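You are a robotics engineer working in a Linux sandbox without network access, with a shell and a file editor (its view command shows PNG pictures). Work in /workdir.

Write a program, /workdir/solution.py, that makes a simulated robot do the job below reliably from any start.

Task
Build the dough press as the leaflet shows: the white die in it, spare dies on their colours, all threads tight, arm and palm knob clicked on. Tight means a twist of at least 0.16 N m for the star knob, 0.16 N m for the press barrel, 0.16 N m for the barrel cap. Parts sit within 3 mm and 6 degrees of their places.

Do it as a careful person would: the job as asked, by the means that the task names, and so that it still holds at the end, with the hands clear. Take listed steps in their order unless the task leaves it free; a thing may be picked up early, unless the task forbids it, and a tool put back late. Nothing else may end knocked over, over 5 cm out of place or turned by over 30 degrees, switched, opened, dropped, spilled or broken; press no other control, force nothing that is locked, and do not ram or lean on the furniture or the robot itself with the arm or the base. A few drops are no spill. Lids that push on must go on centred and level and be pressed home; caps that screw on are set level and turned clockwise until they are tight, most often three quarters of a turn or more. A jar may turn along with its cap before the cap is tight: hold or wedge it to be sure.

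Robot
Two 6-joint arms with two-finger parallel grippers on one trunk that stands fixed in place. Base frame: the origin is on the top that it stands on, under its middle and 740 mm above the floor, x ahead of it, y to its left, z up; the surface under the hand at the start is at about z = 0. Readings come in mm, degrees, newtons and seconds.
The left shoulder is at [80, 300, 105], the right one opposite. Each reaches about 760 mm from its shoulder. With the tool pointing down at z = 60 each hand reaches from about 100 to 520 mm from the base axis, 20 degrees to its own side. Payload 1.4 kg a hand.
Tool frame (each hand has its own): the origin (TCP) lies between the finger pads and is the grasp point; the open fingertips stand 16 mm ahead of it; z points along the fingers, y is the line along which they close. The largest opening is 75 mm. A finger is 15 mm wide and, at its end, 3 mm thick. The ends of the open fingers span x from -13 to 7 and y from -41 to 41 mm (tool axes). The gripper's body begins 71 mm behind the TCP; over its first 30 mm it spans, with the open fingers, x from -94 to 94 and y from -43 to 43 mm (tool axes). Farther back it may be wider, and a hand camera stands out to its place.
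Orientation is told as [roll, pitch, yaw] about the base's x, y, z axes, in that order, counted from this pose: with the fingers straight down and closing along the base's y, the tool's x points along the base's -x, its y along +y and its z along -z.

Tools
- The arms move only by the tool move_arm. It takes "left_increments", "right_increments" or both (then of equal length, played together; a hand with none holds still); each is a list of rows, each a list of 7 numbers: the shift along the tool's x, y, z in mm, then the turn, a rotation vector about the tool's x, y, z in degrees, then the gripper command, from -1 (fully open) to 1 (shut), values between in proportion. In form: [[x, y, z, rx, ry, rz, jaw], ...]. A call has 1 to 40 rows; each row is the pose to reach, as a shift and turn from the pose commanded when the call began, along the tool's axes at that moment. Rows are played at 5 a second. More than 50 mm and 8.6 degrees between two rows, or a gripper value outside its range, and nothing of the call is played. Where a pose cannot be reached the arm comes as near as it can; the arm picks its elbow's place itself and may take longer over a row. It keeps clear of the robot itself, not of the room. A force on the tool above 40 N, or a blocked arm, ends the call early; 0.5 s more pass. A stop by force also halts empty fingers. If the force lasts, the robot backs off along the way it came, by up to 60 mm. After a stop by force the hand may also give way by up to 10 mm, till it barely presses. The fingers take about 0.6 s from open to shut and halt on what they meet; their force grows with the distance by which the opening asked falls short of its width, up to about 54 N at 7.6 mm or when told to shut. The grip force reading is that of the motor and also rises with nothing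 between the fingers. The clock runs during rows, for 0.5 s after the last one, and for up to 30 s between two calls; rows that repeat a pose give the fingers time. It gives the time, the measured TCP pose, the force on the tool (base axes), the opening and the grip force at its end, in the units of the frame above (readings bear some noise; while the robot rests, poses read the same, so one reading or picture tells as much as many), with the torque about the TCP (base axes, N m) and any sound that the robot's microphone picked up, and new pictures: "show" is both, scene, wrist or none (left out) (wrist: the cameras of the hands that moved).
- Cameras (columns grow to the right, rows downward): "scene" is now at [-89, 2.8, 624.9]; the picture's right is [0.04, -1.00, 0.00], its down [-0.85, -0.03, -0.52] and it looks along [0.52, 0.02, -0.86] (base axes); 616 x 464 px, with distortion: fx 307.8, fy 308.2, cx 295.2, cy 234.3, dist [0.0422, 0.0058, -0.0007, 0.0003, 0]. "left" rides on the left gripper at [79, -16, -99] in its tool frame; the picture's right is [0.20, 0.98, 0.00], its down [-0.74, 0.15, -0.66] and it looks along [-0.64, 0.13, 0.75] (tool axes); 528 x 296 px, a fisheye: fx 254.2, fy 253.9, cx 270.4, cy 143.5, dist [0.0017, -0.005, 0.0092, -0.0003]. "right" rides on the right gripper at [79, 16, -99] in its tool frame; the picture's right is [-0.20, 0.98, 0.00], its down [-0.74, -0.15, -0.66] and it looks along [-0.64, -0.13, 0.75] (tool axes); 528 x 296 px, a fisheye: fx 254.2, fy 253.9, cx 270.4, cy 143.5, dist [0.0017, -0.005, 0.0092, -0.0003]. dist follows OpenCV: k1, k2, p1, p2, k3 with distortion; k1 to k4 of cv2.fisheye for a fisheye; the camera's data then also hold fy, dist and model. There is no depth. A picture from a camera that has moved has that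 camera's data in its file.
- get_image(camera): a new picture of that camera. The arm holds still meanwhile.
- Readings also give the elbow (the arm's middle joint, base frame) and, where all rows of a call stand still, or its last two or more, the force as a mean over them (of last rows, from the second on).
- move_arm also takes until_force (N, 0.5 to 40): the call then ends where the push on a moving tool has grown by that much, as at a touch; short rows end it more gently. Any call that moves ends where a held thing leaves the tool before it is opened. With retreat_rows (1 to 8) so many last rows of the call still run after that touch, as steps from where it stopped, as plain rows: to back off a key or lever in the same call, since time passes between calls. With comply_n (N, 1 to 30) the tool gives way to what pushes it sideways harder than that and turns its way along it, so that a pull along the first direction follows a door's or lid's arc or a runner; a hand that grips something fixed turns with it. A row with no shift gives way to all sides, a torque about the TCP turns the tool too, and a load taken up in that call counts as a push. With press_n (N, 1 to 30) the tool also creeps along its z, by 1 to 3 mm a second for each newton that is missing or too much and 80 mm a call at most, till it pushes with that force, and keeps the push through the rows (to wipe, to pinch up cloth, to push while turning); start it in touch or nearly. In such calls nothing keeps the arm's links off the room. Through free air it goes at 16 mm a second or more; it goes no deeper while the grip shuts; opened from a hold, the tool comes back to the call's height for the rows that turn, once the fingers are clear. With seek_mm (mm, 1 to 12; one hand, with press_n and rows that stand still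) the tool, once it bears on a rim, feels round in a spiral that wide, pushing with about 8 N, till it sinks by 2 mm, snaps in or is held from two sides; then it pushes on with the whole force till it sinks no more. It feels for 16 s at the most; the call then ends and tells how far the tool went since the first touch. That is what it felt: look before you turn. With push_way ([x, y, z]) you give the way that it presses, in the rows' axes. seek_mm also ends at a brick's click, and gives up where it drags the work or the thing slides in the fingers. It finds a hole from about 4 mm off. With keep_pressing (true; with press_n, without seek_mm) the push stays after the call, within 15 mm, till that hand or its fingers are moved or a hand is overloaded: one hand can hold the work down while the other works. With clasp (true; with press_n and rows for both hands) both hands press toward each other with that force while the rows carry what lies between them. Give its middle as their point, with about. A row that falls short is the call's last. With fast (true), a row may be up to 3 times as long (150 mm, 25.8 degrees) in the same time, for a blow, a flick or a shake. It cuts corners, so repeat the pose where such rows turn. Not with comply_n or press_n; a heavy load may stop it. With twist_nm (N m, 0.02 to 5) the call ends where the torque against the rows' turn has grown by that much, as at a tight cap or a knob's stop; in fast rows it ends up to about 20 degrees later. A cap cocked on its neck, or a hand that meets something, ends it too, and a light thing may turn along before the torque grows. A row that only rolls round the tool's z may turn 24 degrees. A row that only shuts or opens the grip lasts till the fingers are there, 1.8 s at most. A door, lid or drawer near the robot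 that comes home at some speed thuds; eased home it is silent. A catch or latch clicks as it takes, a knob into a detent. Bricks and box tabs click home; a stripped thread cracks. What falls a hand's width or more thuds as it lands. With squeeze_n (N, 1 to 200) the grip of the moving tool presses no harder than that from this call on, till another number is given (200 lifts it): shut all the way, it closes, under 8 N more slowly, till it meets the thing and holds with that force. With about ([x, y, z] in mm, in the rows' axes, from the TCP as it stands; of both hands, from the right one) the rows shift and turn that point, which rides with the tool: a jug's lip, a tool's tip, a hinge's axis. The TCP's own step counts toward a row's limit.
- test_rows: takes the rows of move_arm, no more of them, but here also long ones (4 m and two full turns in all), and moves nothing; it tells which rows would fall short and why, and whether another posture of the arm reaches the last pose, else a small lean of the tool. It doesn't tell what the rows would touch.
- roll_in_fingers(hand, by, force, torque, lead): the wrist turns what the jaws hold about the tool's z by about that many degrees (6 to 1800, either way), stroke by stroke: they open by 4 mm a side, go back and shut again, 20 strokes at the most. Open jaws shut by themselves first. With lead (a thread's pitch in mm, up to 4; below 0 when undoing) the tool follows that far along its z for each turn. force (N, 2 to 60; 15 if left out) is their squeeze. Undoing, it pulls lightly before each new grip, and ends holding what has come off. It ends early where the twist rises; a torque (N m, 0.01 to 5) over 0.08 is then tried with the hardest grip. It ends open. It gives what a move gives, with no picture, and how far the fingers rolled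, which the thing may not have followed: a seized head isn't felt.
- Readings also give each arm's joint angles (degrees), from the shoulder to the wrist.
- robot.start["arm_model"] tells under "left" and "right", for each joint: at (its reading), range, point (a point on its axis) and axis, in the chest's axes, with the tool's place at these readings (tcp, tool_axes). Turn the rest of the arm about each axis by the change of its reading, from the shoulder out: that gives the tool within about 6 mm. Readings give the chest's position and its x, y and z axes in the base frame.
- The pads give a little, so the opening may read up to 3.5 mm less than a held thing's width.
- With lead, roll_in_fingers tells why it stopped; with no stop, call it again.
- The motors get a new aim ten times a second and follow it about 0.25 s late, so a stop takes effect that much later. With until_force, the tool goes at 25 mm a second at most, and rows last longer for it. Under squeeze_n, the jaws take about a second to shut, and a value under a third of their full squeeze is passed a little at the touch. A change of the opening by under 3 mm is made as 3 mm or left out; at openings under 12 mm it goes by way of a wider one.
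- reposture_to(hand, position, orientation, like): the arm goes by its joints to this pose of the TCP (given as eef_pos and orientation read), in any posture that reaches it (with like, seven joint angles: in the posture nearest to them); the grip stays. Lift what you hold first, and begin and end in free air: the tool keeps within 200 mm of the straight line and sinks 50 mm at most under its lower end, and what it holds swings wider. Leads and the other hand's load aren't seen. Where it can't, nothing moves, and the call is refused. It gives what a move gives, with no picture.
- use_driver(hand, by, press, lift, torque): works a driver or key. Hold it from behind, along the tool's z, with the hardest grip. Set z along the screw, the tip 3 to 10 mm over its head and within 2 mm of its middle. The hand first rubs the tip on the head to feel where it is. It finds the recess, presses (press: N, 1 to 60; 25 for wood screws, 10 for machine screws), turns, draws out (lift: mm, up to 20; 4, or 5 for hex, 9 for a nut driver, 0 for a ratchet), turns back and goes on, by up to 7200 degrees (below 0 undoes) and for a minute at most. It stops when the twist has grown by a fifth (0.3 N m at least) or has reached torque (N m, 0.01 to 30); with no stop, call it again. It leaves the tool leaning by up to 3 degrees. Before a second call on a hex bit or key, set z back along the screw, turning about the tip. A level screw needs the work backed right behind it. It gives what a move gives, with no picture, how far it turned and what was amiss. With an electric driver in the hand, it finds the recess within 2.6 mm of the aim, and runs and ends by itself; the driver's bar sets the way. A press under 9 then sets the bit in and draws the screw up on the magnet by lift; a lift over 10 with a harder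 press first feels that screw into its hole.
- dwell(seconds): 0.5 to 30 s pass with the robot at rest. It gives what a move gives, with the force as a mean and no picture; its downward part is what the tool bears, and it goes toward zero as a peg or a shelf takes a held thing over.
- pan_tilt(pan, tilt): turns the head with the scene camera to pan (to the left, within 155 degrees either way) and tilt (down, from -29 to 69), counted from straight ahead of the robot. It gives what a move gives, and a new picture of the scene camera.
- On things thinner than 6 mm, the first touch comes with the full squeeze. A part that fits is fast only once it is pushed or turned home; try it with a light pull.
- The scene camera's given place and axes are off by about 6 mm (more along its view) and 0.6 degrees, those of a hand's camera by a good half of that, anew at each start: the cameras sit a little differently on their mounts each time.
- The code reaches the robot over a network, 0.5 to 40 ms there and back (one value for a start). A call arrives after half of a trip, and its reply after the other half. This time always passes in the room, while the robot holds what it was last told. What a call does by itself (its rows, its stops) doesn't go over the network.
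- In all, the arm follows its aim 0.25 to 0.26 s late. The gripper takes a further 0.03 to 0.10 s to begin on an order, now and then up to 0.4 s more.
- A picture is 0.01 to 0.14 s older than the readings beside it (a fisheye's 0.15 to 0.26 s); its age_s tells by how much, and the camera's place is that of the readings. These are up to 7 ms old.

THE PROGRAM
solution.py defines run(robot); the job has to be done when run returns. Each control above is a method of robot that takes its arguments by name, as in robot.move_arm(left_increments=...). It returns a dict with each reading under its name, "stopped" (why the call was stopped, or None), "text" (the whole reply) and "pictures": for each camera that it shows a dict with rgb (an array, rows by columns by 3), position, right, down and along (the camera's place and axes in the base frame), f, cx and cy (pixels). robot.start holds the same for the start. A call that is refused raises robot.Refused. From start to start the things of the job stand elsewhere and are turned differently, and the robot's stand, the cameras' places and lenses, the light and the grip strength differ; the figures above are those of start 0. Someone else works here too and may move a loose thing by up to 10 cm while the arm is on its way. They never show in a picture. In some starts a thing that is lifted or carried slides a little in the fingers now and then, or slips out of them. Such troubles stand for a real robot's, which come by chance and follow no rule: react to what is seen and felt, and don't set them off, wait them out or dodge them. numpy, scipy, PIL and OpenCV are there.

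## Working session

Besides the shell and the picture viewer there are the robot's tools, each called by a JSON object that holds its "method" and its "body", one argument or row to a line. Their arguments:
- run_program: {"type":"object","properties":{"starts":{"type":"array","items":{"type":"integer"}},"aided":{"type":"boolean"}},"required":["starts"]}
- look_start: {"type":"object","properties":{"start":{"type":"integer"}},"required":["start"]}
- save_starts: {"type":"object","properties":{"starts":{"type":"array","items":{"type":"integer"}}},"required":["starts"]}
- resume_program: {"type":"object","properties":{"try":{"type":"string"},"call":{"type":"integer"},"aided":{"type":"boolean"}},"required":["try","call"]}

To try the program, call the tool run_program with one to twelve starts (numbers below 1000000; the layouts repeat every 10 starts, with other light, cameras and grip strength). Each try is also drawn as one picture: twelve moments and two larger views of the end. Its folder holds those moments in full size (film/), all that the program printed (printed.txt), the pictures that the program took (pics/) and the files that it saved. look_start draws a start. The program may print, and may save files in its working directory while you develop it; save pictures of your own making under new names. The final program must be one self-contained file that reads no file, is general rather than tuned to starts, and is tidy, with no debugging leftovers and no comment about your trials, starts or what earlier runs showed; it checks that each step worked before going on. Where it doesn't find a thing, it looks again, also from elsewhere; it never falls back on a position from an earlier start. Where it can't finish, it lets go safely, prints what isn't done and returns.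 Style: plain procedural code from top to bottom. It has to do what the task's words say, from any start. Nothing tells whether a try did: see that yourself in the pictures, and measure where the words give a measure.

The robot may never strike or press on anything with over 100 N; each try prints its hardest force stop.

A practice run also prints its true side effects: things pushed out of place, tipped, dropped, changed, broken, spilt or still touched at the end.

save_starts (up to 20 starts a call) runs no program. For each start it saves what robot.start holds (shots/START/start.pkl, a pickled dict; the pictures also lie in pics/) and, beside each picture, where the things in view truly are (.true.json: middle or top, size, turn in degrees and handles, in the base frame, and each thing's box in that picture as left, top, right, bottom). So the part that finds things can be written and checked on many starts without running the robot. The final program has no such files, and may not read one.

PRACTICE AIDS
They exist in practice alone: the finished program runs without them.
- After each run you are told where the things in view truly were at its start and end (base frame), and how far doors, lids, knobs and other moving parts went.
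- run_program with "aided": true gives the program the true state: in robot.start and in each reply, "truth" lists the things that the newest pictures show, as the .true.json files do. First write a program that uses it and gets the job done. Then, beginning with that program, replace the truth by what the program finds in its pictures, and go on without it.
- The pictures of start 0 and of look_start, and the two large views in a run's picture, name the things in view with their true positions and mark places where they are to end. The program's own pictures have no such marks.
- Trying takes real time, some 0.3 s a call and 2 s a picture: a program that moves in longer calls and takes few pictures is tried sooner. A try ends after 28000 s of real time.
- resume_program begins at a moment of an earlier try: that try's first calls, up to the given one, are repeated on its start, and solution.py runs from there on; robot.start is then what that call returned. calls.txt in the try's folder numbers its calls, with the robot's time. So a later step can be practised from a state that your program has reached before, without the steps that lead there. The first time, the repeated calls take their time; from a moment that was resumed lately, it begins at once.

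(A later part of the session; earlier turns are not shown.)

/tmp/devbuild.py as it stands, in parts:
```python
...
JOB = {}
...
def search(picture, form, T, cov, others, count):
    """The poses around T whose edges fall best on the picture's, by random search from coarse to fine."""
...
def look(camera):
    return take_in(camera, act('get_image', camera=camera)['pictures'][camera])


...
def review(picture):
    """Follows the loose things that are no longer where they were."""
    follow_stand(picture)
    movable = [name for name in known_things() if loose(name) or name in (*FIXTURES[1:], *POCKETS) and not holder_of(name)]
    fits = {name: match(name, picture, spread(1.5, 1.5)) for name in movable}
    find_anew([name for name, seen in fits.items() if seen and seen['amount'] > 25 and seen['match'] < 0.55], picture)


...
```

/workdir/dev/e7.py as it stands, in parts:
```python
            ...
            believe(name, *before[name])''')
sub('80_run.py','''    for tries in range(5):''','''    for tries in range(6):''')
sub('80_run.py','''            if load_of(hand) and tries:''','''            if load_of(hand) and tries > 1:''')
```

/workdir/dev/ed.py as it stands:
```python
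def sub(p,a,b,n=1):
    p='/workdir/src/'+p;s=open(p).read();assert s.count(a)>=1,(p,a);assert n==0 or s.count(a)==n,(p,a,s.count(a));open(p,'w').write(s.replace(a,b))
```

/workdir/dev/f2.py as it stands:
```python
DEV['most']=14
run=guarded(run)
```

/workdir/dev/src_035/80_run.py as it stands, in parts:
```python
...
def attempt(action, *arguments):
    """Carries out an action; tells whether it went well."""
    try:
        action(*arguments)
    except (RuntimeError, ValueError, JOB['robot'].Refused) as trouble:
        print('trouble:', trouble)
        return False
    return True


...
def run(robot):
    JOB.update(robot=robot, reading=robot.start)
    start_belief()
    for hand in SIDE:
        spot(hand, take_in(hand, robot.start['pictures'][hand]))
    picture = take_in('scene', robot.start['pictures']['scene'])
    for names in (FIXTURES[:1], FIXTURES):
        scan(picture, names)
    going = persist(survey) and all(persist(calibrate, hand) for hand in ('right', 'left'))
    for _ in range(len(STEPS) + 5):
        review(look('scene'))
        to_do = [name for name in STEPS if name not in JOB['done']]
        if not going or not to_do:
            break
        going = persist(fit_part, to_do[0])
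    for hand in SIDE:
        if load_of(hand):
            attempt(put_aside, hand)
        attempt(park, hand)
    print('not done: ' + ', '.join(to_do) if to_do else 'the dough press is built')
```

```bash
cd /workdir/dev; cp ../solution.py /tmp/devbuild.py; sed -i "s#src=open('/workdir/solution.py').read()#src=open(os.environ.get('SOL','/workdir/solution.py')).read()#" sim.py; cat > /tmp/reg.sh <<'E'
cd /workdir/dev
for s in $(seq $1 $2); do echo "== $s $(SOL=/tmp/devbuild.py OMP_NUM_THREADS=1 timeout 900 nice -n 19 python3 sim.py $s 2>&1 | grep -vE 'clicked on|is tight' | tr '\n' '|' | cut -c1-700)"; done
E
nohup bash /tmp/reg.sh 400 439 > /tmp/reg1.txt 2>&1 &
head -c 600 /workdir/runs/033_start310/calls.txt; ls /workdir/runs/033_start310; nproc; uptime
```

```text
1 3.0 s reposture_to
2 5.8 s move_arm
3 6.5 s reposture_to
4 9.3 s move_arm
5 10.6 s pan_tilt
6 24.7 s pan_tilt
7 26.8 s reposture_to
8 30.2 s move_arm
9 30.2 s get_image
10 30.6 s get_image
11 33.6 s move_arm
12 33.6 s get_image
13 33.8 s get_image
14 38.1 s move_arm
15 38.9 s reposture_to
16 42.3 s move_arm
17 42.3 s get_image
18 42.6 s get_image
19 45.4 s move_arm
20 45.4 s get_image
21 45.7 s get_image
22 46.1 s get_image
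23 47.7 s test_rows
24 52.1 s move_arm
25 52.2 s get_image
26 55.4 s move_arm
27 55.5 s get_image
28 56.3 s test_rows
29 59.2 s move_arm
30 59.2 s get_image
31 60.7 s movcalls.txt
film
film.png
pics
printed.txt
solution.py
2
 23:29:34 up 18:36,  0 users,  load average: 0.02, 0.12, 0.25
```

```bash
cd /workdir/dev; cat > /tmp/e.py <<'E'
from ed import sub
sub('80_run.py',"except (RuntimeError, ValueError, JOB['robot'].Refused) as trouble:","except (RuntimeError, ValueError, LookupError, JOB['robot'].Refused) as trouble:")
sub('80_run.py',"        review(look('scene'))\n        to_do","        attempt(review, look('scene'))\n        to_do")
E
PYTHONPATH=. python3 /tmp/e.py; python3 build.py f2.py; cat /tmp/reg1.txt
```

```text
2195 lines
```

{"method": "run_program", "body": {
  "starts": [335,339,340,347]
}}

```text
start 335: the program ran to its end; ended at 1340 s after 725 calls; force stops 0; side effects: none; picture: runs/036_start335/film.png
truly, at the start (base frame, mm): dough press stand middle [234.0, 90.0, 60.0], turned -88.0 degrees; green press die middle [371.0, 299.0, 14.0], turned -97.0 degrees; white press die middle [299.0, 308.0, 14.0], turned -6.0 degrees; red press die middle [368.0, 199.0, 6.0], turned 155.0 degrees; blue press die middle [270.0, 605.0, 6.0], turned -56.0 degrees; yellow press die middle [260.0, 379.0, 14.0], turned -180.0 degrees; steel drip cup middle [514.0, 406.0, 17.0], turned -99.0 degrees; cleaning pin middle [183.0, 297.0, 39.0], turned -180.0 degrees; press plunger middle [170.0, -392.0, 58.0], turned -109.0 degrees; press arm middle [336.0, -250.0, 18.0], turned 22.0 degrees; star knob middle [207.0, -289.0, 18.0], turned -152.0 degrees; press barrel middle [-8.0, -152.0, 29.0], turned 13.0 degrees; barrel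 cap middle [346.0, -414.0, 8.0], turned -28.0 degrees; palm knob middle [265.0, -374.0, 17.0], turned -110.0 degrees; press parts board middle [272.0, -204.0, 4.0], turned -90.0 degrees; die board middle [260.0, 379.0, 15.0], turned -90.0 degrees
truly, at the end (base frame, mm): dough press stand middle [234.0, 91.0, 60.0], turned -88.0 degrees; green press die middle [195.0, 55.0, 18.0], turned 127.0 degrees; red press die middle [188.0, 188.0, 18.0], turned 117.0 degrees; blue press die middle [197.0, -11.0, 18.0], turned -95.0 degrees; yellow press die middle [192.0, 122.0, 18.0], turned 62.0 degrees; steel drip cup middle [272.0, 62.0, 29.0], turned 162.0 degrees; cleaning pin middle [284.0, -20.0, 48.0], turned 92.0 degrees; press plunger middle [272.0, 62.0, 180.0], turned -6.0 degrees; press arm middle [270.0, 98.0, 105.0], turned -88.0 degrees; star knob middle [268.0, 152.0, 117.0], turned -37.0 degrees; press barrel middle [272.0, 62.0, 150.0], turned 174.0 degrees; barrel cap middle [272.0, 62.0, 188.0], turned 64.0 degrees; palm knob middle [272.0, 62.0, 240.0], turned -7.0 degrees
the press arm clicked on
the star knob is tight: 0.60 N m at the wrist
the barrel is tight: 1.34 N m at the wrist
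the barrel cap is tight: 0.68 N m at the wrist
the palm knob clicked on
the dough press is built
[725] real 2381 s, sim 1340 s, cpu 217 s

start 339: the program ran to its end; ended at 1315 s after 738 calls; force stops 0; side effects: none; picture: runs/036_start339/film.png
truly, at the start (base frame, mm): dough press stand middle [295.0, 87.0, 60.0], turned -90.0 degrees; green press die middle [395.0, 380.0, 14.0], turned 148.0 degrees; white press die middle [484.0, 347.0, 6.0], turned -8.0 degrees; red press die middle [380.0, 262.0, 14.0], turned 87.0 degrees; blue press die middle [573.0, 349.0, 6.0], turned -129.0 degrees; yellow press die middle [310.0, 379.0, 14.0], turned -180.0 degrees; steel drip cup middle [380.0, 534.0, 17.0], turned -20.0 degrees; cleaning pin middle [233.0, 297.0, 39.0], turned -180.0 degrees; press plunger middle [205.0, -330.0, 66.0], turned -153.0 degrees; press arm middle [424.0, -163.0, 18.0], turned -84.0 degrees; star knob middle [138.0, -15.0, 10.0], turned -107.0 degrees; press barrel middle [201.0, -110.0, 36.0], turned 118.0 degrees; barrel cap middle [426.0, -8.0, 8.0], turned 98.0 degrees; palm knob middle [495.0, -372.0, 17.0], turned 77.0 degrees; die board middle [310.0, 379.0, 15.0], turned -90.0 degrees; press parts board middle [315.0, -206.0, 4.0], turned -87.0 degrees
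truly, at the end (base frame, mm): dough press stand middle [252.0, 89.0, 60.0], turned -87.0 degrees; green press die middle [213.0, 53.0, 18.0], turned 71.0 degrees; red press die middle [205.0, 185.0, 18.0], turned -49.0 degrees; blue press die middle [216.0, -13.0, 18.0], turned 134.0 degrees; yellow press die middle [209.0, 119.0, 18.0], turned 63.0 degrees; steel drip cup middle [290.0, 61.0, 29.0], turned -147.0 degrees; cleaning pin middle [304.0, -20.0, 48.0], turned 94.0 degrees; press plunger middle [291.0, 61.0, 180.0], turned -84.0 degrees; press arm middle [288.0, 98.0, 105.0], turned -86.0 degrees; star knob middle [284.0, 151.0, 117.0], turned -76.0 degrees; press barrel middle [291.0, 61.0, 150.0], turned 27.0 degrees; barrel cap middle [291.0, 61.0, 188.0], turned 152.0 degrees; palm knob middle [291.0, 61.0, 240.0], turned 151.0 degrees
the press arm clicked on
the star knob is tight: 0.74 N m at the wrist
the barrel is tight: 0.93 N m at the wrist
the barrel cap is tight: 0.86 N m at the wrist
the palm knob clicked on
the dough press is built
[738] real 2319 s, sim 1315 s, cpu 223 s

start 340: the program ran to its end; ended at 1418 s after 840 calls; force stops 0; side effects: none; picture: runs/036_start340/film.png
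truly, at the start (base frame, mm): dough press stand middle [238.0, 96.0, 60.0], turned -88.0 degrees; green press die middle [331.0, 491.0, 14.0], turned -66.0 degrees; white press die middle [462.0, 448.0, 6.0], turned -173.0 degrees; red press die middle [363.0, 167.0, 6.0], turned -2.0 degrees; blue press die middle [377.0, 312.0, 14.0], turned 180.0 degrees; yellow press die middle [260.0, 379.0, 14.0], turned -180.0 degrees; steel drip cup middle [180.0, 439.0, 25.0], turned -180.0 degrees; cleaning pin middle [183.0, 297.0, 39.0], turned -180.0 degrees; press plunger middle [151.0, -258.0, 66.0], turned -74.0 degrees; press arm middle [333.0, -152.0, 18.0], turned -86.0 degrees; star knob middle [426.0, -310.0, 10.0], turned 154.0 degrees; press barrel middle [245.0, -115.0, 51.0], turned -176.0 degrees; barrel cap middle [194.0, -407.0, 8.0], turned 175.0 degrees; palm knob middle [170.0, -137.0, 25.0], turned -160.0 degrees; die board middle [260.0, 379.0, 15.0], turned -90.0 degrees; dough press leaflet middle [530.0, 125.0, 133.0], turned -90.0 degrees
truly, at the end (base frame, mm): dough press stand middle [238.0, 96.0, 60.0], turned -88.0 degrees; green press die middle [197.0, 62.0, 18.0], turned -155.0 degrees; red press die middle [193.0, 194.0, 18.0], turned -71.0 degrees; blue press die middle [199.0, -3.0, 18.0], turned 101.0 degrees; yellow press die middle [195.0, 128.0, 18.0], turned 62.0 degrees; steel drip cup middle [274.0, 67.0, 29.0], turned 56.0 degrees; cleaning pin middle [286.0, -14.0, 48.0], turned -132.0 degrees; press plunger middle [276.0, 67.0, 180.0], turned 19.0 degrees; press arm middle [274.0, 104.0, 105.0], turned -88.0 degrees; star knob middle [272.0, 157.0, 117.0], turned -79.0 degrees; press barrel middle [275.0, 67.0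, 150.0], turned -153.0 degrees; barrel cap middle [275.0, 67.0, 188.0], turned -133.0 degrees; palm knob middle [276.0, 67.0, 240.0], turned -136.0 degrees
the press arm clicked on
the star knob is tight: 0.73 N m at the wrist
the barrel is tight: 0.89 N m at the wrist
[564] TROUBLE ('plunger',) the plunger is not in its place
[676] TROUBLE ('barrel cap',) the barrel cap does not go in
the barrel cap is tight: 0.90 N m at the wrist
the palm knob clicked on
the dough press is built
[840] real 2717 s, sim 1418 s, cpu 275 s

start 347: the program ran to its end; ended at 1431 s after 814 calls; force stops 0; side effects: none; picture: runs/036_start347/film.png
truly, at the start (base frame, mm): dough press stand middle [212.0, 98.0, 60.0], turned -86.0 degrees; green press die middle [298.0, 314.0, 14.0], turned -1.0 degrees; white press die middle [340.0, 379.0, 14.0], turned 180.0 degrees; red press die middle [259.0, 484.0, 14.0], turned 94.0 degrees; blue press die middle [369.0, 550.0, 6.0], turned -37.0 degrees; yellow press die middle [260.0, 379.0, 14.0], turned 180.0 degrees; steel drip cup middle [464.0, 396.0, 17.0], turned 133.0 degrees; cleaning pin middle [183.0, 297.0, 39.0], turned 180.0 degrees; press plunger middle [206.0, -102.0, 66.0], turned -106.0 degrees; press arm middle [355.0, -142.0, 18.0], turned 64.0 degrees; star knob middle [247.0, -309.0, 18.0], turned -160.0 degrees; press barrel middle [448.0, -379.0, 29.0], turned 121.0 degrees; barrel cap middle [90.0, -145.0, 8.0], turned -179.0 degrees; palm knob middle [157.0, -317.0, 25.0], turned -160.0 degrees; press parts board middle [260.0, -206.0, 4.0], turned -90.0 degrees; die board middle [260.0, 379.0, 15.0], turned -90.0 degrees
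truly, at the end (base frame, mm): dough press stand middle [211.0, 97.0, 60.0], turned -87.0 degrees; green press die middle [170.0, 62.0, 18.0], turned -58.0 degrees; red press die middle [163.0, 194.0, 18.0], turned -73.0 degrees; blue press die middle [175.0, -3.0, 18.0], turned -133.0 degrees; yellow press die middle [168.0, 127.0, 18.0], turned 64.0 degrees; steel drip cup middle [248.0, 69.0, 29.0], turned 25.0 degrees; cleaning pin middle [262.0, -12.0, 48.0], turned 93.0 degrees; press plunger middle [250.0, 70.0, 180.0], turned -92.0 degrees; press arm middle [247.0, 106.0, 105.0], turned -86.0 degrees; star knob middle [244.0, 159.0, 117.0], turned -75.0 degrees; press barrel middle [249.0, 69.0, 150.0], turned -132.0 degrees; barrel cap middle [249.0, 69.0, 188.0], turned -106.0 degrees; palm knob middle [250.0, 69.0, 240.0], turned -147.0 degrees
the press arm clicked on
the star knob is tight: 0.67 N m at the wrist
the barrel is tight: 1.07 N m at the wrist
the barrel cap is tight: 0.93 N m at the wrist
the palm knob clicked on
the dough press is built
[814] real 2479 s, sim 1431 s, cpu 210 s
```

```bash
cat /tmp/reg1.txt | cut -c1-330; cd /workdir/runs/036_start339; grep -nE "spot stand .* False|SCAN .*stand" log.txt | cut -c1-170 | head; grep -E "spot stand" log.txt | python3 -c "
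import sys,re,numpy as np
for l in sys.stdin:
    d=np.array(re.search(r' d \[(.*?)\]',l)[1].split(),float)
    if abs(d[:2]).max()>5: print(l.strip()[:150])
"
```

```text
== 400 [502] TROUBLE ('barrel cap',) found no clear way for the left arm|the dough press is built|[634] real 95 s, sim 861 s, cpu 95 s|{}|
== 401 the dough press is built|[628] real 127 s, sim 863 s, cpu 94 s|{}|
== 402 [534] TROUBLE ('barrel cap',) missed the barrel cap|the dough press is built|[654] real 108 s, sim 865 s, cpu 99 s|{}|
== 403 the dough press is built|[606] real 122 s, sim 846 s, cpu 110 s|{}|
== 404 the dough press is built|[583] real 106 s, sim 769 s, cpu 93 s|{}|
== 405 the dough press is built|[593] real 103 s, sim 799 s, cpu 94 s|{}|
== 406 the dough press is built|[634] real 111 s, sim 841 s, cpu 102 s|{}|
== 407 [528] TROUBLE ('barrel cap',) found no clear way for the left arm|[531] TROUBLE ('left',) found no clear way for the left arm|the dough press is built|[665] real 129 s, sim 833 s, cpu 119 s|{}|
== 408 the dough press is built|[612] real 121 s, sim 833 s, cpu 115 s|{}|
== 409 the dough press is built|[610] real 116 s, sim 873 s, cpu 114 s|{}|
== 410 the dough press is built|[615] real 103 s, sim 824 s, cpu 103 s|{}|
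== 411 the dough press is built|[623] real 107 s, sim 860 s, cpu 106 s|{}|
== 412 [297] TROUBLE ('star knob',) missed the star knob|[306] TROUBLE ('star knob',) cannot take hold of the star knob again|the dough press is built|[665] real 106 s, sim 869 s, cpu 98 s|{}|
== 413 the dough press is built|[619] real 116 s, sim 845 s, cpu 108 s|{}|
== 414 the dough press is built|[661] real 113 s, sim 879 s, cpu 109 s|{}|
== 415 the dough press is built|[618] real 93 s, sim 835 s, cpu 93 s|{}|
== 416 the dough press is built|[621] real 99 s, sim 825 s, cpu 99 s|{}|
== 417 [538] TROUBLE ('barrel cap',) missed the barrel cap|the dough press is built|[639] real 100 s, sim 882 s, cpu 97 s|{}|
== 418 the dough press is built|[593] real 94 s, sim 825 s, cpu 89 s|{}|
== 419 the dough press is built|[598] real 88 s, sim 830 s, cpu 85 s|{}|
== 420 the dough press is built|[586] real 96 s, sim 817 s, cpu 95 s|{}|
== 421 [358] TROUBLE ('barrel',) found no clear way for the left arm|[365] TROUBLE ('barrel',) found no clear way for the left arm|[372] TROUBLE ('barrel',) found no clear way for the left arm|[407] TROUBLE ('barrel',) found no clear way for the left arm|[559] TROUBLE ('barrel cap',) missed the barrel cap|the dough press is buil
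== 422 the dough press is built|[632] real 90 s, sim 853 s, cpu 89 s|{}|
== 423 the dough press is built|[626] real 89 s, sim 832 s, cpu 89 s|{}|
== 424 the dough press is built|[603] real 88 s, sim 838 s, cpu 88 s|{}|
== 425 the dough press is built|[618] real 78 s, sim 861 s, cpu 78 s|{}|
== 426 [573] TROUBLE ('barrel cap',) missed the barrel cap|the dough press is built|[676] real 81 s, sim 941 s, cpu 81 s|{}|
== 427 [371] TROUBLE ('barrel',) found no clear way for the left arm|[618] TROUBLE ('left',) found no clear way for the left arm|the dough press is built|[619] real 105 s, sim 834 s, cpu 105 s|{}|
3:[0 0s] SCAN scene camera {'stand': array([295.1,  79.9,  64.3])}
21:[9 37s] spot stand scene False m 0.16 n 844 s 0.3 d [ 0.  0.  0.  0. -0. -0.] 
22:[9 37s] SCAN scene camera {'stand': array([251.8,  86.3,  64.2])}
[10 37s] spot stand right True m 0.77 n 667 s 1.5 d [-20.7   2.5   3.9   4.8   2.7   2. ]
[18 53s] spot stand left  True m 0.80 n 825 s 0.5 d [-7.9 -4.2 -8.7 -1.2  2.2 -2.2]
```

```bash
cd /workdir/runs/036_start340; awk -F'[][ ]' '$2>=535 && $2<=700' log.txt | grep -E "spot plunger|STUDY|TROUBLE|>> (grasp|feel|line|take|let|check|surr)|<< plan|heard" | awk '!(/spot plunger/ && $0 ~ /^\[(59|6)/)' | cut -c1-150 | head -90
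```

```text
[536 969s] spot plunger left  True m 0.77 n 91 s 0.7 d [-1.8 -0.9 -0.5 -0.   0.8 -0. ] 
[543 979s] >> line_up plunger left
[548 989s] spot plunger left  True m 0.82 n 73 s 0.6 d [ 1.4  0.4  1.3  0.2 -0.6 -0.2] 
[548 989s] spot plunger right True m 0.56 n 106 s 2.5 d [ 0.4  0.8  2.   0.3 -0.1  0.1] 
[548 989s] spot plunger left  True m 0.82 n 73 s 0.2 d [ 1.8  0.9  1.6  0.4 -0.8 -0.2] 
[548 989s] spot plunger right True m 0.56 n 105 s 2.0 d [0.1 0.3 1.7 0.1 0.1 0. ] 
[548 989s]   == STUDY plunger [-2.5 -5.7 87.6] tilt [1.7 0.3] sd [0.86, 0.61, 0.41] plunger c=None yaw None tilt None (call None)
[548 989s] >> feel_in plunger left 180.0 70.6 2.5
[551 992s] spot plunger left  True m 0.79 n 73 s 0.1 d [-0.1 -0.1 -0.1 -0.   0.   0. ] 
[551 992s] spot plunger right False m 0.49 n 110 s 0.2 d [0. 0. 0. 0. 0. 0.] 
[551 992s] spot plunger left  True m 0.79 n 73 s 0.0 d [-0.4 -0.5 -0.4 -0.2  0.2 -0. ] 
[551 992s] spot plunger right False m 0.48 n 110 s 0.2 d [-0. -0. -0. -0.  0. -0.] 
[551 992s] spot plunger left  True m 0.79 n 73 s 0.0 d [-0.5 -0.6 -0.5 -0.2  0.2 -0.1] 
[551 992s] spot plunger right False m 0.49 n 110 s 0.2 d [ 0.  0.  0. -0.  0. -0.] 
[551 992s]   == STUDY plunger [ 1.  -1.1 72.9] tilt [0.1 0.3] sd [0.83, 0.67, 0.54] plunger c=None yaw None tilt None (call None)
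[555 996s] spot plunger left  True m 0.82 n 73 s 0.0 d [-0.  -0.1 -0.1 -0.1  0.  -0. ] 
[555 996s] spot plunger right True m 0.61 n 95 s 0.3 d [ 0.  -0.   0.  -0.1 -0.1 -0. ] 
[555 996s] spot plunger left  True m 0.82 n 73 s 0.0 d [-0.2 -0.2 -0.2 -0.2  0.1  0. ] 
[555 996s] spot plunger right True m 0.60 n 95 s 0.4 d [ 0.1  0.1  0.1  0.  -0.2  0. ] 
[555 996s]   == STUDY plunger [-0.8  0.3 64.2] tilt [ 0.  -0.1] sd [0.32, 0.35, 0.29] plunger c=None yaw None tilt None (call None)
[556 1000s] >> let_go plunger left barrel .
[558 1004s] >> check_seat plunger left
[560 1004s] spot plunger left  True m 0.76 n 42 s 1.1 d [ 0.8 -0.8 -1.6 -0.6 -0.9  0. ] 
[560 1004s] spot plunger right True m 0.59 n 39 s 1.0 d [-0.8 -1.1 -0.   0.7 -0.6 -0. ] 
[560 1004s] spot plunger left  True m 0.81 n 45 s 4.1 d [-1.6 -3.5 -1.4  7.3 -6.8 -0. ] 
[560 1004s] spot plunger right True m 0.60 n 39 s 12.1 d [ 0.8  1.1 -3.4 -7.   5.7  0. ] 
[560 1004s] spot plunger left  True m 0.78 n 45 s 1.1 d [-2.  -4.2  1.6  8.8 -8.1 -0. ] 
[560 1004s] spot plunger right True m 0.59 n 39 s 15.5 d [ 0.8  1.4 -4.8 -8.5  7.1  0.1] 
[560 1004s]   == STUDY plunger [0.1 2.5 1.3] tilt [ 1.1 -0.3] sd [0.78, 0.78, 0.38] plunger c=None yaw None tilt None (call None)
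[564 1008s] spot plunger left  True m 0.76 n 48 s 0.6 d [ 0.1 -0.  -1.1 -0.5  0.7  0. ] 
[564 1008s] spot plunger right True m 0.54 n 43 s 0.7 d [-0.6 -0.6  0.3 -0.8  0.7 -0. ] 
[564 1008s] spot plunger scene True m 0.71 n 64 s 0.2 d [ 0.  -0.  -0.1 -0.   0.   0. ] 
[564 1008s] spot plunger left  True m 0.80 n 43 s 0.2 d [ 0.3  0.1 -1.7 -0.7  0.7  0. ] 
[564 1008s] spot plunger right True m 0.55 n 39 s 0.5 d [-0.5 -0.5  0.   0.7 -0.5 -0. ] 
[564 1008s] spot plunger scene True m 0.71 n 64 s 2.1 d [ 0.1 -0.1 -0.1 -0.2  0.3  0. ] 
[564 1008s] spot plunger left  True m 0.76 n 48 s 0.0 d [ 0.4  0.1 -0.2 -0.7  0.8  0. ] 
[564 1008s] spot plunger right True m 0.53 n 39 s 0.0 d [ 0.3  0.3 -0.1  0.1 -0.1  0. ] 
[564 1008s] spot plunger scene True m 0.71 n 65 s 0.2 d [-0.2 -0.3 -0.1 -0.2  0.1  0. ] 
[564 1008s]   == STUDY plunger [0.5 3.1 0.4] tilt [-0.3 -1.6] sd [0.55, 0.58, 0.35] plunger c=None yaw None tilt None (call None)
[564 1008s] TROUBLE ('plunger',) the plunger is not in its place
[572 1024s] >> surround plunger
[576 1032s] >> check_seat plunger left
[578 1032s] spot plunger left  True m 0.66 n 91 s 3.0 d [ 1.   3.5 -1.1  1.6 -0.2  0. ] 
[578 1032s] spot plunger right True m 0.51 n 39 s 0.5 d [-0.2 -0.5  1.7  0.2 -0.1  0. ] 
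[578 1032s] spot plunger left  True m 0.66 n 91 s 2.2 d [ 1.5  4.5 -3.4  1.5 -0.1 -0. ] 
[578 1032s] spot plunger right True m 0.53 n 37 s 0.9 d [-0.6 -0.9  2.1  0.4 -0.2  0. ] 
[578 1032s] spot plunger left  True m 0.67 n 90 s 1.3 d [ 2.   5.8 -6.9  1.2  0.1 -0. ] 
[578 1032s] spot plunger right False m 0.49 n 48 s 2.4 d [ 0.  0.  0. -0. -0. -0.] 
[578 1032s]   == STUDY plunger [0.8 2.9 0.7] tilt [-0.3 -1.8] sd [0.47, 0.6, 0.56] plunger c=None yaw None tilt None (call None)
[582 1037s] spot plunger left  True m 0.78 n 48 s 0.2 d [ 0.2  0.  -0.5 -0.4  0.1  0. ] 
[582 1037s] spot plunger right True m 0.55 n 38 s 0.4 d [-0.5 -0.6  0.1 -0.2  0.1  0. ] 
[582 1037s] spot plunger scene True m 0.72 n 64 s 0.4 d [-0.2  0.  -0.1  0.1 -0.  -0. ] 
[582 1037s] spot plunger left  True m 0.78 n 48 s 0.1 d [ 0.6  0.3 -0.7 -0.6  0.1  0. ] 
[582 1037s] spot plunger right True m 0.55 n 37 s 0.5 d [-1.7 -2.1  0.1 -0.7  0.6  0. ] 
[582 1037s] spot plunger scene True m 0.72 n 62 s 0.3 d [-0.1  0.  -0.1  0.1 -0.1 -0. ] 
[582 1037s] spot plunger left  True m 0.79 n 48 s 0.1 d [ 1.3  1.4 -0.8  0.1 -0.3  0. ] 
[582 1037s] spot plunger right True m 0.56 n 37 s 0.4 d [-2.7 -3.3  0.1 -1.5  1.2  0. ] 
[582 1037s] spot plunger scene True m 0.72 n 62 s 0.3 d [-0.1  0.  -0.1  0.1 -0.1 -0. ] 
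[582 1037s]   == STUDY plunger [0.4 2.4 0.1] tilt [-0.2 -1.4] sd [0.63, 0.75, 0.39] plunger c=None yaw None tilt None (call None)
[585 1044s] << plan barrel cap ('right', 40, 60, None)
[585 1044s] >> grasp barrel cap right .
[592 1056s] >> line_up barrel cap right
[597 1067s]   == STUDY barrel cap [-1.2 -3.4 76.4] tilt [ 0.4 -0. ] sd [0.48, 0.44, 0.3] barrel cap c=None yaw None tilt None (call None)
[597 1067s] >> feel_in barrel cap right 150.0 45 2.5
[600 1071s]   == STUDY barrel cap [-0.8 -0.6 44.1] tilt [-0.4  0.8] sd [0.37, 0.34, 0.26] barrel cap c=None yaw None tilt None (call None)
[605 1077s]   == STUDY barrel cap [ 0.6 -0.3 34.7] tilt [-0.6  0.6] sd [0.34, 0.3, 0.21] barrel cap c=None yaw None tilt None (call None)
[605 1077s] >> feel_in barrel cap right 150.0 12 2
[608 1080s]   == STUDY barrel cap [ 1.   0.3 14.9] tilt [-0.2  0.1] sd [0.33, 0.28, 0.2] barrel cap c=None yaw None tilt None (call None)
[613 1086s]   == STUDY barrel cap [ 0.5  0.1 11.7] tilt [ 0.5 -0.5] sd [0.32, 0.27, 0.22] barrel cap c=None yaw None tilt None (call None)
[616 1089s]   == STUDY barrel cap [ 0.7  0.1 11.8] tilt [ 0.5 -0.6] sd [0.31, 0.26, 0.23] barrel cap c=None yaw None tilt None (call None)
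[619 1092s]   == STUDY barrel cap [-0.5 -0.6 11.8] tilt [ 0.5 -0.2] sd [0.31, 0.26, 0.22] barrel cap c=None yaw None tilt None (call None)
[622 1096s]   == STUDY barrel cap [-0.2 -0.4 11.8] tilt [0.4 0.1] sd [0.31, 0.26, 0.21] barrel cap c=None yaw None tilt None (call None)
[625 1099s]   == STUDY barrel cap [-1.   0.3 11.7] tilt [ 0.3 -0. ] sd [0.31, 0.25, 0.22] barrel cap c=None yaw None tilt None (call None)
[628 1102s]   == STUDY barrel cap [-1.1  0.4 11.8] tilt [ 0.4 -0.1] sd [0.3, 0.26, 0.21] barrel cap c=None yaw None tilt None (call None)
[631 1106s]   == STUDY barrel cap [-1.3  0.5 12.7] tilt [ 0.7 -0.5] sd [0.31, 0.25, 0.22] barrel cap c=None yaw None tilt None (call None)
[634 1109s]   == STUDY barrel cap [-0.4 -0.1 12.3] tilt [ 0.6 -0.1] sd [0.3, 0.26, 0.21] barrel cap c=None yaw None tilt None (call None)
[637 1112s]   == STUDY barrel cap [ 0.3 -0.2 12.1] tilt [ 0.4 -0.3] sd [0.3, 0.25, 0.21] barrel cap c=None yaw None tilt None (call None)
[640 1115s]   == STUDY barrel cap [ 1.  -0.1 11.7] tilt [ 0.3 -0.2] sd [0.3, 0.25, 0.21] barrel cap c=None yaw None tilt None (call None)
[643 1119s]   == STUDY barrel cap [ 0.5 -0.1 12. ] tilt [ 0.3 -0.3] sd [0.31, 0.25, 0.21] barrel cap c=None yaw None tilt None (call None)
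[646 1122s]   == STUDY barrel cap [ 0.2  0.7 11.7] tilt [-0.1  0.2] sd [0.31, 0.25, 0.21] barrel cap c=None yaw None tilt None (call None)
[649 1125s]   == STUDY barrel cap [-6.2 -3.5 12.5] tilt [ 0.6 -0.4] sd [0.3, 0.27, 0.2] barrel cap c=None yaw None tilt None (call None)
[652 1129s]   == STUDY barrel cap [-1.1  2.3 12.4] tilt [ 0.7 -0.5] sd [0.3, 0.26, 0.2] barrel cap c=None yaw None tilt None (call None)
[655 1132s]   == STUDY barrel cap [-1.8 -0.9 12.3] tilt [0.3 0.3] sd [0.3, 0.25, 0.21] barrel cap c=None yaw None tilt None (call None)
[658 1136s]   == STUDY barrel cap [-1.1 -0.1 11.7] tilt [-0.  0.] sd [0.3, 0.25, 0.21] barrel cap c=None yaw None tilt None (call None)
[661 1139s]   == STUDY barrel cap [-1.2 -2.4 12.7] tilt [0.6 0.1] sd [0.31, 0.25, 0.2] barrel cap c=None yaw None tilt None (call None)
[664 1143s]   == STUDY barrel cap [ 2.2 -0.8 12.3] tilt [ 0.4 -0.2] sd [0.32, 0.26, 0.21] barrel cap c=None yaw None tilt None (call None)
[667 1146s]   == STUDY barrel cap [ 0.4 -2.8 12.2] tilt [ 0.  -0.2] sd [0.31, 0.26, 0.21] barrel cap c=None yaw None tilt None (call None)
[670 1150s]   == STUDY barrel cap [ 0.7 -2.4 12.5] tilt [0.6 0.7] sd [0.31, 0.26, 0.2] barrel cap c=None yaw None tilt None (call None)
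[673 1153s]   == STUDY barrel cap [ 0.2 -1.4 12.3] tilt [0.2 0.4] sd [0.31, 0.26, 0.2] barrel cap c=None yaw None tilt None (call None)
[676 1157s]   == STUDY barrel cap [-0.4 -0.8 12.2] tilt [0.2 0.4] sd [0.31, 0.26, 0.21] barrel cap c=None yaw None tilt None (call None)
```

```bash
cd /workdir/runs/036_start340; awk -F'[][ ]' '$2>=677 && $2<=730' log.txt | grep -E "STUDY|TROUBLE|>> (feel|line)|swing" | cut -c1-130 | head -20; awk -F'[][ ]' '$2>=606 && $2<=619' log.txt | grep -vE "agree" | cut -c1-170 | head -60; cd /workdir/dev; cat v.py; python3 v.py 340:612,613,636,637
```

```text
[684 1174s] >> line_up barrel cap right
[690 1184s]   == STUDY barrel cap [ 0.3  0.8 74.1] tilt [-0.6 -0.6] sd [0.37, 0.36, 0.26] barrel cap c=None yaw None tilt None (ca
[690 1184s] >> feel_in barrel cap right 140.0 45 2.5
[693 1187s]   == STUDY barrel cap [-0.2 -1.  42.1] tilt [-0.8  0.4] sd [0.33, 0.29, 0.22] barrel cap c=None yaw None tilt None (ca
[698 1193s]   == STUDY barrel cap [ 1.1 -0.9 37.9] tilt [-0.2  0.3] sd [0.31, 0.27, 0.2] barrel cap c=None yaw None tilt None (cal
[698 1193s] >> feel_in barrel cap right 140.0 12 2
[701 1197s]   == STUDY barrel cap [ 1.1 -0.4 13.1] tilt [-0.4  0.5] sd [0.3, 0.26, 0.2] barrel cap c=None yaw None tilt None (call
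[705 1201s]   == STUDY barrel cap [ 0.1 -0.4 12.9] tilt [ 0.6 -0.8] sd [0.3, 0.28, 0.21] barrel cap c=None yaw None tilt None (cal
[708 1204s]   == STUDY barrel cap [ 0.  -0.8 12.8] tilt [ 0.4 -0.6] sd [0.3, 0.28, 0.21] barrel cap c=None yaw None tilt None (cal
[711 1208s]   == STUDY barrel cap [-0.1 -0.2 12.7] tilt [ 0.2 -0.3] sd [0.29, 0.28, 0.21] barrel cap c=None yaw None tilt None (ca
[714 1210s]   == STUDY barrel cap [ 0.3  0.7 11.9] tilt [ 0.  -0.3] sd [0.29, 0.27, 0.21] barrel cap c=None yaw None tilt None (ca
[717 1214s]   == STUDY barrel cap [0.7 0.3 7.1] tilt [-0.2  0.2] sd [0.28, 0.24, 0.2] barrel cap c=None yaw None tilt None (call N
[721 1217s]   == STUDY barrel cap [0.3 0.2 7.3] tilt [-0.1  0.1] sd [0.28, 0.24, 0.2] barrel cap c=None yaw None tilt None (call N
[724 1227s]       swing -80 short 0.3 [ 0.2 -1.7  6.9] h 6.9 tq [0.06, 0.11, 0.13] grip 22.6 
[730 1239s]       swing -120 short 0.3 [-0.7 -1.6  5.7] h 6.2 tq [0.15, 0.1, 0.12] grip 20.4 
[606 1080s]    move r 9 {'fast': False} [275.7  62.8 214.5] e [ 53.  12.  75.  58.  65. -28.] F [6.8, 5.1, 3.6] [-0.03, 0.08, 0.09] op 58.9 
[606 1080s]       want [-0. -0. 15.] got [ 0.6 -0.1 15.1] tilt [-0.1  0.1] f 0 lead [ 0.4 -1.9  1.1 -2.   0.2  0.5]
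[608 1080s] spot stand right None m 0.71 n 13 s 0.5 d [-0.  0.  0. -0.  0. -0.] 
[608 1080s] spot press arm right None  d [ 0. -0.  0.  0. -0.  0.] 
[608 1080s] spot barrel right True m 0.63 n 75 s 1.0 d [-0.3 -0.4  0.1  0.1  0.   0. ] 
[608 1080s] spot plunger right True m 0.74 n 32 s 2.0 d [ 0.2  0.   0.6 -0.   0.1  0. ] 
[608 1080s] spot stand left  True m 0.71 n 91 s 0.6 d [-0.   0.1 -0.  -0.  -0.   0. ] 
[608 1080s] spot press arm left  True m 0.58 n 136 s 3.0 d [-0.1  0.   0.1 -0.   0.  -0.1] 
[608 1080s] spot barrel left  True m 0.77 n 170 s 2.8 d [ 0.   0.1 -0.1  0.   0.   0. ] 
[608 1080s] spot plunger left  True m 0.79 n 28 s 0.2 d [-0.   0.   0.  -0.  -0.1  0. ] 
[608 1080s] spot barrel cap right True m 0.79 n 78 s 0.2 d [ 0.1  0.  -0.   0.1 -0.1 -0. ] 
[608 1080s] spot barrel cap left  True m 0.70 n 67 s 1.7 d [-0.6 -0.1  0.3 -0.2  0.1 -0. ] 
[608 1080s] spot barrel cap right True m 0.79 n 78 s 0.0 d [ 0.6  0.2 -0.1  0.1 -0.2  0. ] 
[608 1080s] spot barrel cap left  True m 0.69 n 69 s 1.9 d [-1.3 -0.4  0.5 -0.3  0.2 -0. ] 
[608 1080s]   == STUDY barrel cap [ 1.   0.3 14.9] tilt [-0.2  0.1] sd [0.33, 0.28, 0.2] barrel cap c=None yaw None tilt None (call None)
[609 1083s]    move r 2 {'fast': False} [276.5  62.5 212.8] e [ 53.  12.  75.  57.  65. -28.] F [6.1, 3.9, 4.2] [-0.03, 0.07, 0.09] op 58.9 
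[609 1083s]       want [-0.  0. 14.] got [ 0.5  0.5 14.1] tilt [-0.  -0.1] f 0 lead [ 0.5 -1.9  1.2 -2.1  0.3  0.8]
[610 1084s]    move r 2 {'fast': False} [275.8  62.9 211.6] e [ 53.  11.  76.  56.  65. -27.] F [6.3, 5.2, 4.0] [-0.07, 0.06, 0.1] op 58.9 
[610 1084s]       want [-0.  0. 14.] got [ 0.1 -0.1 12.9] tilt [ 0.1 -0.2] f 0 lead [ 0.5 -1.4  0.4 -1.3  0.1  0.5]
[611 1086s]    move r 8 {'fast': False} [277.6  62.3 210.4] e [ 53.  11.  77.  55.  65. -27.] F [3.6, 4.2, 4.8] [-0.2, -0.02, -0.15] op 58.9 
[611 1086s]       want [-0.   0.   7.5] got [ 0.3  1.  11.5] tilt [ 0.4 -0.6] f [ 0.   0.  -0.3] lead [-0.1 -0.9  1.1 -1.3 -1.2 -0.5]
[613 1086s] spot stand right None m 0.76 n 12 s 1.0 d [-0.  0.  0.  0. -0. -0.] 
[613 1086s] spot press arm right None  d [ 0.  0.  0.  0.  0. -0.] 
[613 1086s] spot barrel right True m 0.60 n 46 s 1.4 d [ 0.1  0.9  0.   0.1 -0.  -0. ] 
[613 1086s] spot plunger right True m 0.74 n 32 s 0.2 d [ 0.   0.   0.1 -0.1  0.  -0. ] 
[613 1086s] spot stand left  True m 0.72 n 89 s 0.8 d [ 0.1 -0.2 -0.  -0.  -0.   0. ] 
[613 1086s] spot press arm left  True m 0.59 n 137 s 3.4 d [ 0.  -0.1  0.  -0.1  0.  -0.1] 
[613 1086s] spot barrel left  True m 0.76 n 117 s 1.2 d [ 0.1  0.  -0.   0.   0.  -0. ] 
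[613 1086s] spot plunger left  True m 0.78 n 28 s 0.1 d [ 0. -0. -0. -0. -0. -0.] 
[613 1086s] spot barrel cap right True m 0.73 n 77 s 0.0 d [-0.   0.  -0.1  0.1 -0.  -0. ] 
[613 1086s] spot barrel cap left  True m 0.68 n 67 s 1.4 d [-0.5 -0.1  0.4 -0.1  0.  -0. ] 
[613 1086s] spot barrel cap right True m 0.74 n 75 s 0.0 d [ 0.2  0.1 -0.1  0.1 -0.1  0. ] 
[613 1086s] spot barrel cap left  True m 0.68 n 68 s 1.2 d [-0.9 -0.4  0.5 -0.2  0.  -0. ] 
[613 1086s]   == STUDY barrel cap [ 0.5  0.1 11.7] tilt [ 0.5 -0.5] sd [0.32, 0.27, 0.22] barrel cap c=None yaw None tilt None (call None)
[614 1089s]    move r 7 {'fast': False} [276.1  62.5 210. ] e [ 53.  11.  77.  55.  65. -28.] F [-4.0, -4.7, -4.2] [0.0, -0.01, -0.08] op 58.9 
[614 1089s]       want [-0.   0.   9.7] got [ 0.5  0.9 12.1] tilt [ 0.6 -0.6] f [-0.2  0.8 -1. ] lead [ 0.1  0.9 -1.3  0.2 -1.6 -0.4]
[616 1089s] spot stand right None m 0.71 n 13 s 1.6 d [ 0.  0.  0. -0. -0. -0.] 
[616 1089s] spot press arm right None  d [0. 0. 0. 0. 0. 0.] 
[616 1089s] spot barrel right True m 0.59 n 47 s 2.1 d [-0.1  0.8  0.2  0.1  0.   0. ] 
[616 1089s] spot plunger right True m 0.73 n 32 s 0.5 d [-0.   0.1  0.3 -0.   0.  -0. ] 
[616 1089s] spot stand left  True m 0.69 n 93 s 0.8 d [ 0.   0.1 -0.  -0.  -0.   0. ] 
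[616 1089s] spot press arm left  True m 0.58 n 137 s 3.0 d [-0.  -0.1  0.  -0.   0.  -0.1] 
[616 1089s] spot barrel left  True m 0.77 n 117 s 1.1 d [ 0.   0.1 -0.   0.   0.   0. ] 
[616 1089s] spot plunger left  True m 0.78 n 28 s 0.1 d [ 0. -0. -0. -0. -0. -0.] 
[616 1089s] spot barrel cap right True m 0.74 n 77 s 0.2 d [ 0.1  0.1 -0.1  0.1  0.  -0. ] 
[616 1089s] spot barrel cap left  True m 0.67 n 67 s 0.8 d [-0.2 -0.1  0.3 -0.1  0.  -0. ] 
[616 1089s] spot barrel cap right True m 0.74 n 78 s 0.1 d [ 0.6  0.3 -0.2  0.1 -0.   0. ] 
[616 1089s] spot barrel cap left  True m 0.67 n 67 s 1.2 d [-0.8 -0.3  0.5 -0.2  0.1 -0. ] 
[616 1089s]   == STUDY barrel cap [ 0.7  0.1 11.8] tilt [ 0.5 -0.6] sd [0.31, 0.26, 0.23] barrel cap c=None yaw None tilt None (call None)
[617 1092s]    move r 7 {'fast': False} [273.1  64.7 210.2] e [ 53.  11.  77.  56.  65. -27.] F [-3.5, -6.1, -5.1] [0.05, -0.15, -0.01] op 58.9 
[617 1092s]       want [-0.8 -1.3  9.8] got [-1.  -1.3 11.8] tilt [ 0.5 -0.3] f [-0.6  0.6 -1. ] lead [ 0.7  1.2 -1.5  1.  -1.6  0.6]
[619 1092s] spot stand right None m 0.79 n 13 s 0.6 d [ 0.  0.  0. -0. -0. -0.] 
[619 1092s] spot press arm right None  d [-0.  0.  0.  0. -0. -0.] 
[619 1092s] spot barrel right True m 0.64 n 46 s 0.8 d [-0.2 -0.3  0.1  0.   0.  -0. ] 
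[619 1092s] spot plunger right True m 0.78 n 32 s 1.4 d [-0.1 -0.3  0.1  0.2 -0.1  0. ] 
[619 1092s] spot stand left  True m 0.70 n 94 s 0.6 d [ 0.1  0.1  0.   0.  -0.   0. ] 
[619 1092s] spot press arm left  True m 0.59 n 137 s 2.2 d [-0.  -0.1  0.  -0.   0.  -0.1] 
[619 1092s] spot barrel left  True m 0.78 n 117 s 1.5 d [0.  0.1 0.  0.  0.  0. ] 
[619 1092s] spot plunger left  True m 0.79 n 28 s 0.0 d [ 0. -0.  0. -0. -0. -0.] 
[619 1092s] spot barrel cap right True m 0.72 n 75 s 0.2 d [ 0.1 -0.  -0.1  0.1  0.  -0. ] 
import sys,cv2,numpy as np,glob
ims=[]
for a in sys.argv[1:]:
    s,ns=a.split(':')
    for n in ns.split(','):
        im=cv2.imread(sorted(glob.glob(f'/workdir/runs/*_start{s}'))[-1]+f'/v{int(n):03d}.jpg');im=cv2.resize(im,(792,444)) if im.shape[0]<700 else cv2.resize(im[100:790],(792,444))
        cv2.putText(im,f'{s}:{n}',(4,18),0,.6,(0,255,255),2);ims.append(im)
if len(ims)%2: ims.append(ims[0]*0)
cv2.imwrite('/tmp/a.png',np.vstack([np.hstack(ims[k:k+2]) for k in range(0,len(ims),2)]))
```

View /tmp/a.png

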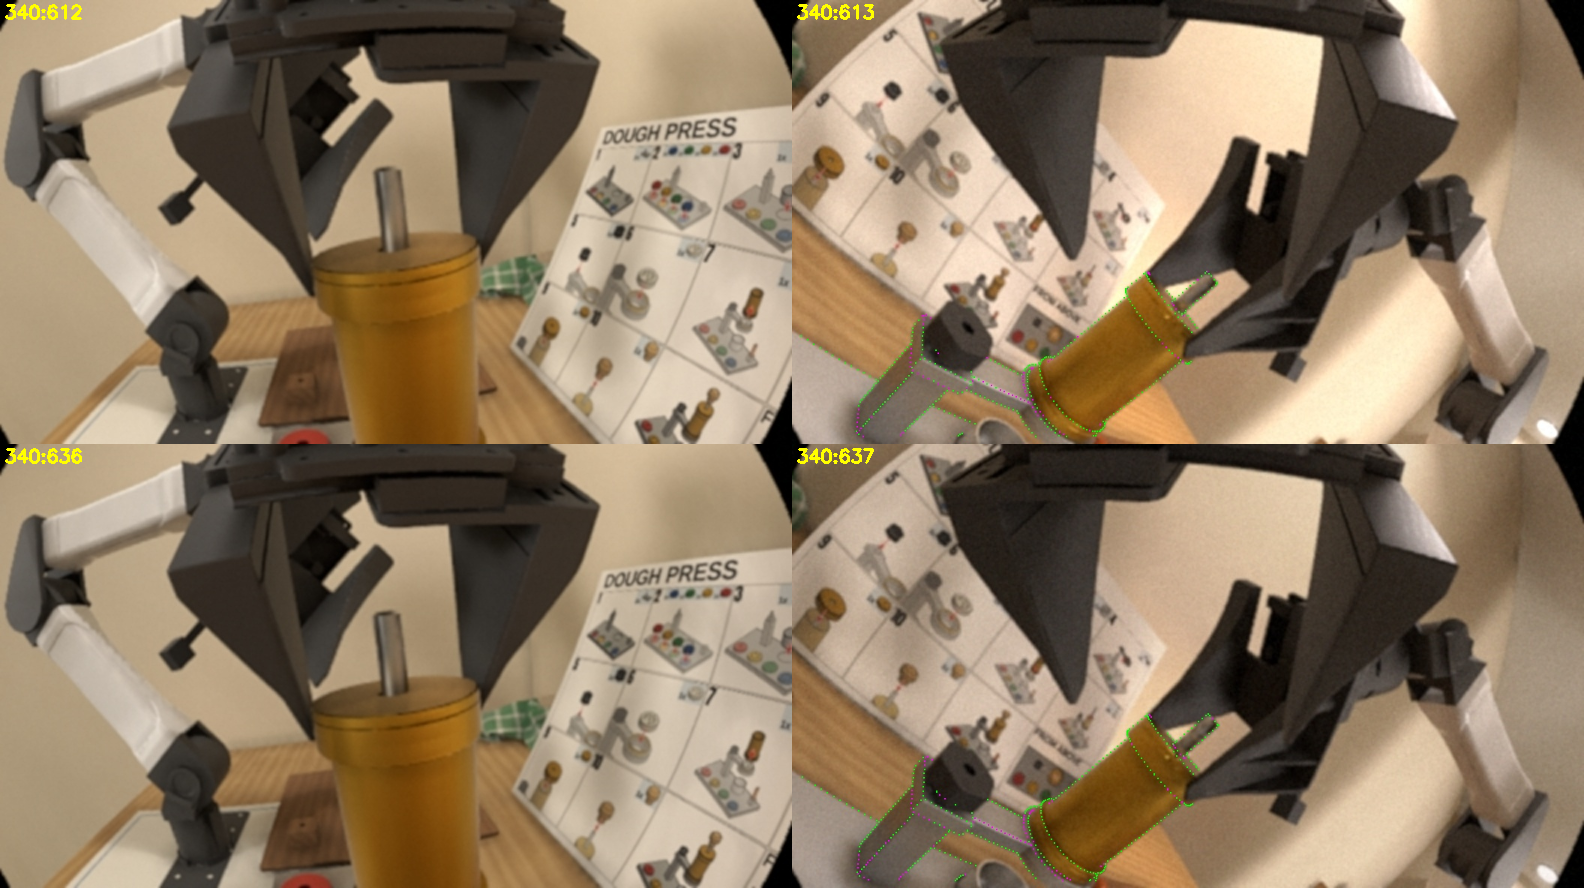

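```bash
cd /tmp; for s in 421 407 400 427; do echo "=== $s $(cut -c1-60 dry$s/layout.txt)"; grep -vE "spot|agree|want|swing" dry$s/log.txt | grep -B7 -m1 TROUBLE | cut -c1-150; done; echo; grep -vE "spot|agree|want|swing" dry421/log.txt | awk -F'[][ ]' '$2>=358 && $2<=420' | grep -E "TROUBLE|<< plan|>> (grasp|line|put|set|watch|feel)" | cut -c1-130; tail -n +29 /tmp/reg1.txt | cut -c1-250
```

```text
=== 421 {'stand': [146, 96], 'green die': [362, 448], 'white die': [
[355 449s]    move r 4 {'fast': False} [ 267.1 -227.2   69.9] e [ 23. -29. 141.  39.  99.  16.] F [0.8, 0.5, -0.8] [0, 0, 0.05] op 73.0 
[356 450s]    move r 1 {'fast': False, 'squeeze_n': 200} [ 266.8 -227.    69.9] e [ 23. -29. 141.  39.  99.  16.] F [0.8, 0.5, -0.8] [0, 0, 0.05] op 5
[356 450s] << grasp barrel right . True
[357 451s]    move r 5 {'fast': False} [ 266.  -226.9   98.6] e [ 23. -30. 134.  47.  99.  16.] F [0.8, 0.5, -0.8] [0, 0, 0.05] op 52 
[357 451s] >> line_up barrel right
[358 455s]    move r 13 {'fast': True} [185.2  69.6 197.3] e [ 68.  12.  76.  65.  76. -26.] F [0.8, 0.5, -0.8] [0, 0, 0.05] op 52 
[358 455s] >> watch left . . right camera
[358 455s] TROUBLE ('barrel',) found no clear way for the left arm
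=== 407 {'stand': [181, 76], 'green die': [476, 541], 'white die': [
[527 653s]   == STUDY plunger [-0.  0.  0.] tilt [ 0. -0.] sd [0.44, 0.4, 0.36] plunger c=None yaw None tilt None (call None)
[527 653s] << check_seat plunger right 
[527 653s] << fit_part plunger 
[528 653s] >> fit_part barrel cap
[528 653s] SNAP barrel cap
[528 653s] >> plan barrel cap
[528 653s] >> body_cost right barrel cap .
[528 653s] TROUBLE ('barrel cap',) found no clear way for the left arm
=== 400 {'stand': [181, 91], 'green die': [417, 569], 'white die': [
[501 695s]   == STUDY plunger [-0.  0.  0.] tilt [ 0. -0.] sd [0.42, 0.43, 0.36] plunger c=None yaw None tilt None (call None)
[501 695s] << check_seat plunger right 
[501 695s] << fit_part plunger 
[502 695s] >> fit_part barrel cap
[502 695s] SNAP barrel cap
[502 695s] >> plan barrel cap
[502 695s] >> body_cost right barrel cap .
[502 695s] TROUBLE ('barrel cap',) found no clear way for the left arm
=== 427 {'stand': [204, 101], 'green die': [494, 427], 'white die': 
[368 482s]    move r 3 {'fast': False} [ 433.6 -183.7   47. ] e [ 18.  11. 112.  26.  91.   2.] F [-1.0, -0.5, 0.7] [0, 0, 0.05] op 73.0 
[369 482s]    move r 1 {'fast': False, 'squeeze_n': 200} [ 433.2 -182.8   47.1] e [ 18.  11. 112.  26.  91.   2.] F [-1.0, -0.5, 0.7] [0, 0, 0.05] op 
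[369 482s] << grasp barrel right . True
[370 484s]    move r 5 {'fast': False} [ 432.3 -183.1   75.5] e [ 18.   9. 107.  33.  91.   2.] F [-1.0, -0.5, 0.7] [0, 0, 0.05] op 52 
[370 484s] >> line_up barrel right
[371 487s]    move r 14 {'fast': True} [244.8  77.1 183.2] e [ 61.  17.  73.  62.  78. -22.] F [-1.0, -0.5, 0.7] [0, 0, 0.05] op 52 
[371 487s] >> watch left . . right camera
[371 487s] TROUBLE ('barrel',) found no clear way for the left arm

[358 455s] >> watch left . . right camera
[358 455s] TROUBLE ('barrel',) found no clear way for the left arm
[363 462s] >> line_up barrel right
[365 467s] >> watch left . . right camera
[365 467s] TROUBLE ('barrel',) found no clear way for the left arm
[370 475s] >> line_up barrel right
[372 480s] >> watch left . . right camera
[372 480s] TROUBLE ('barrel',) found no clear way for the left arm
[377 488s] >> watch left . . . 260
[377 488s] >> watch left . . . 260
[381 493s] >> watch left . . left camera 200
[384 495s] >> put_aside right
[384 495s] >> set_down barrel right .
[392 509s] >> watch right . . . 260
[395 511s] >> watch right . . right camera 200
[399 514s] << plan barrel ('right', 30, 53, None)
[399 514s] >> grasp barrel right .
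[406 524s] >> line_up barrel right
[407 527s] >> watch left . . right camera
[407 527s] TROUBLE ('barrel',) found no clear way for the left arm
[412 534s] >> put_aside right
[412 534s] >> set_down barrel right .
```

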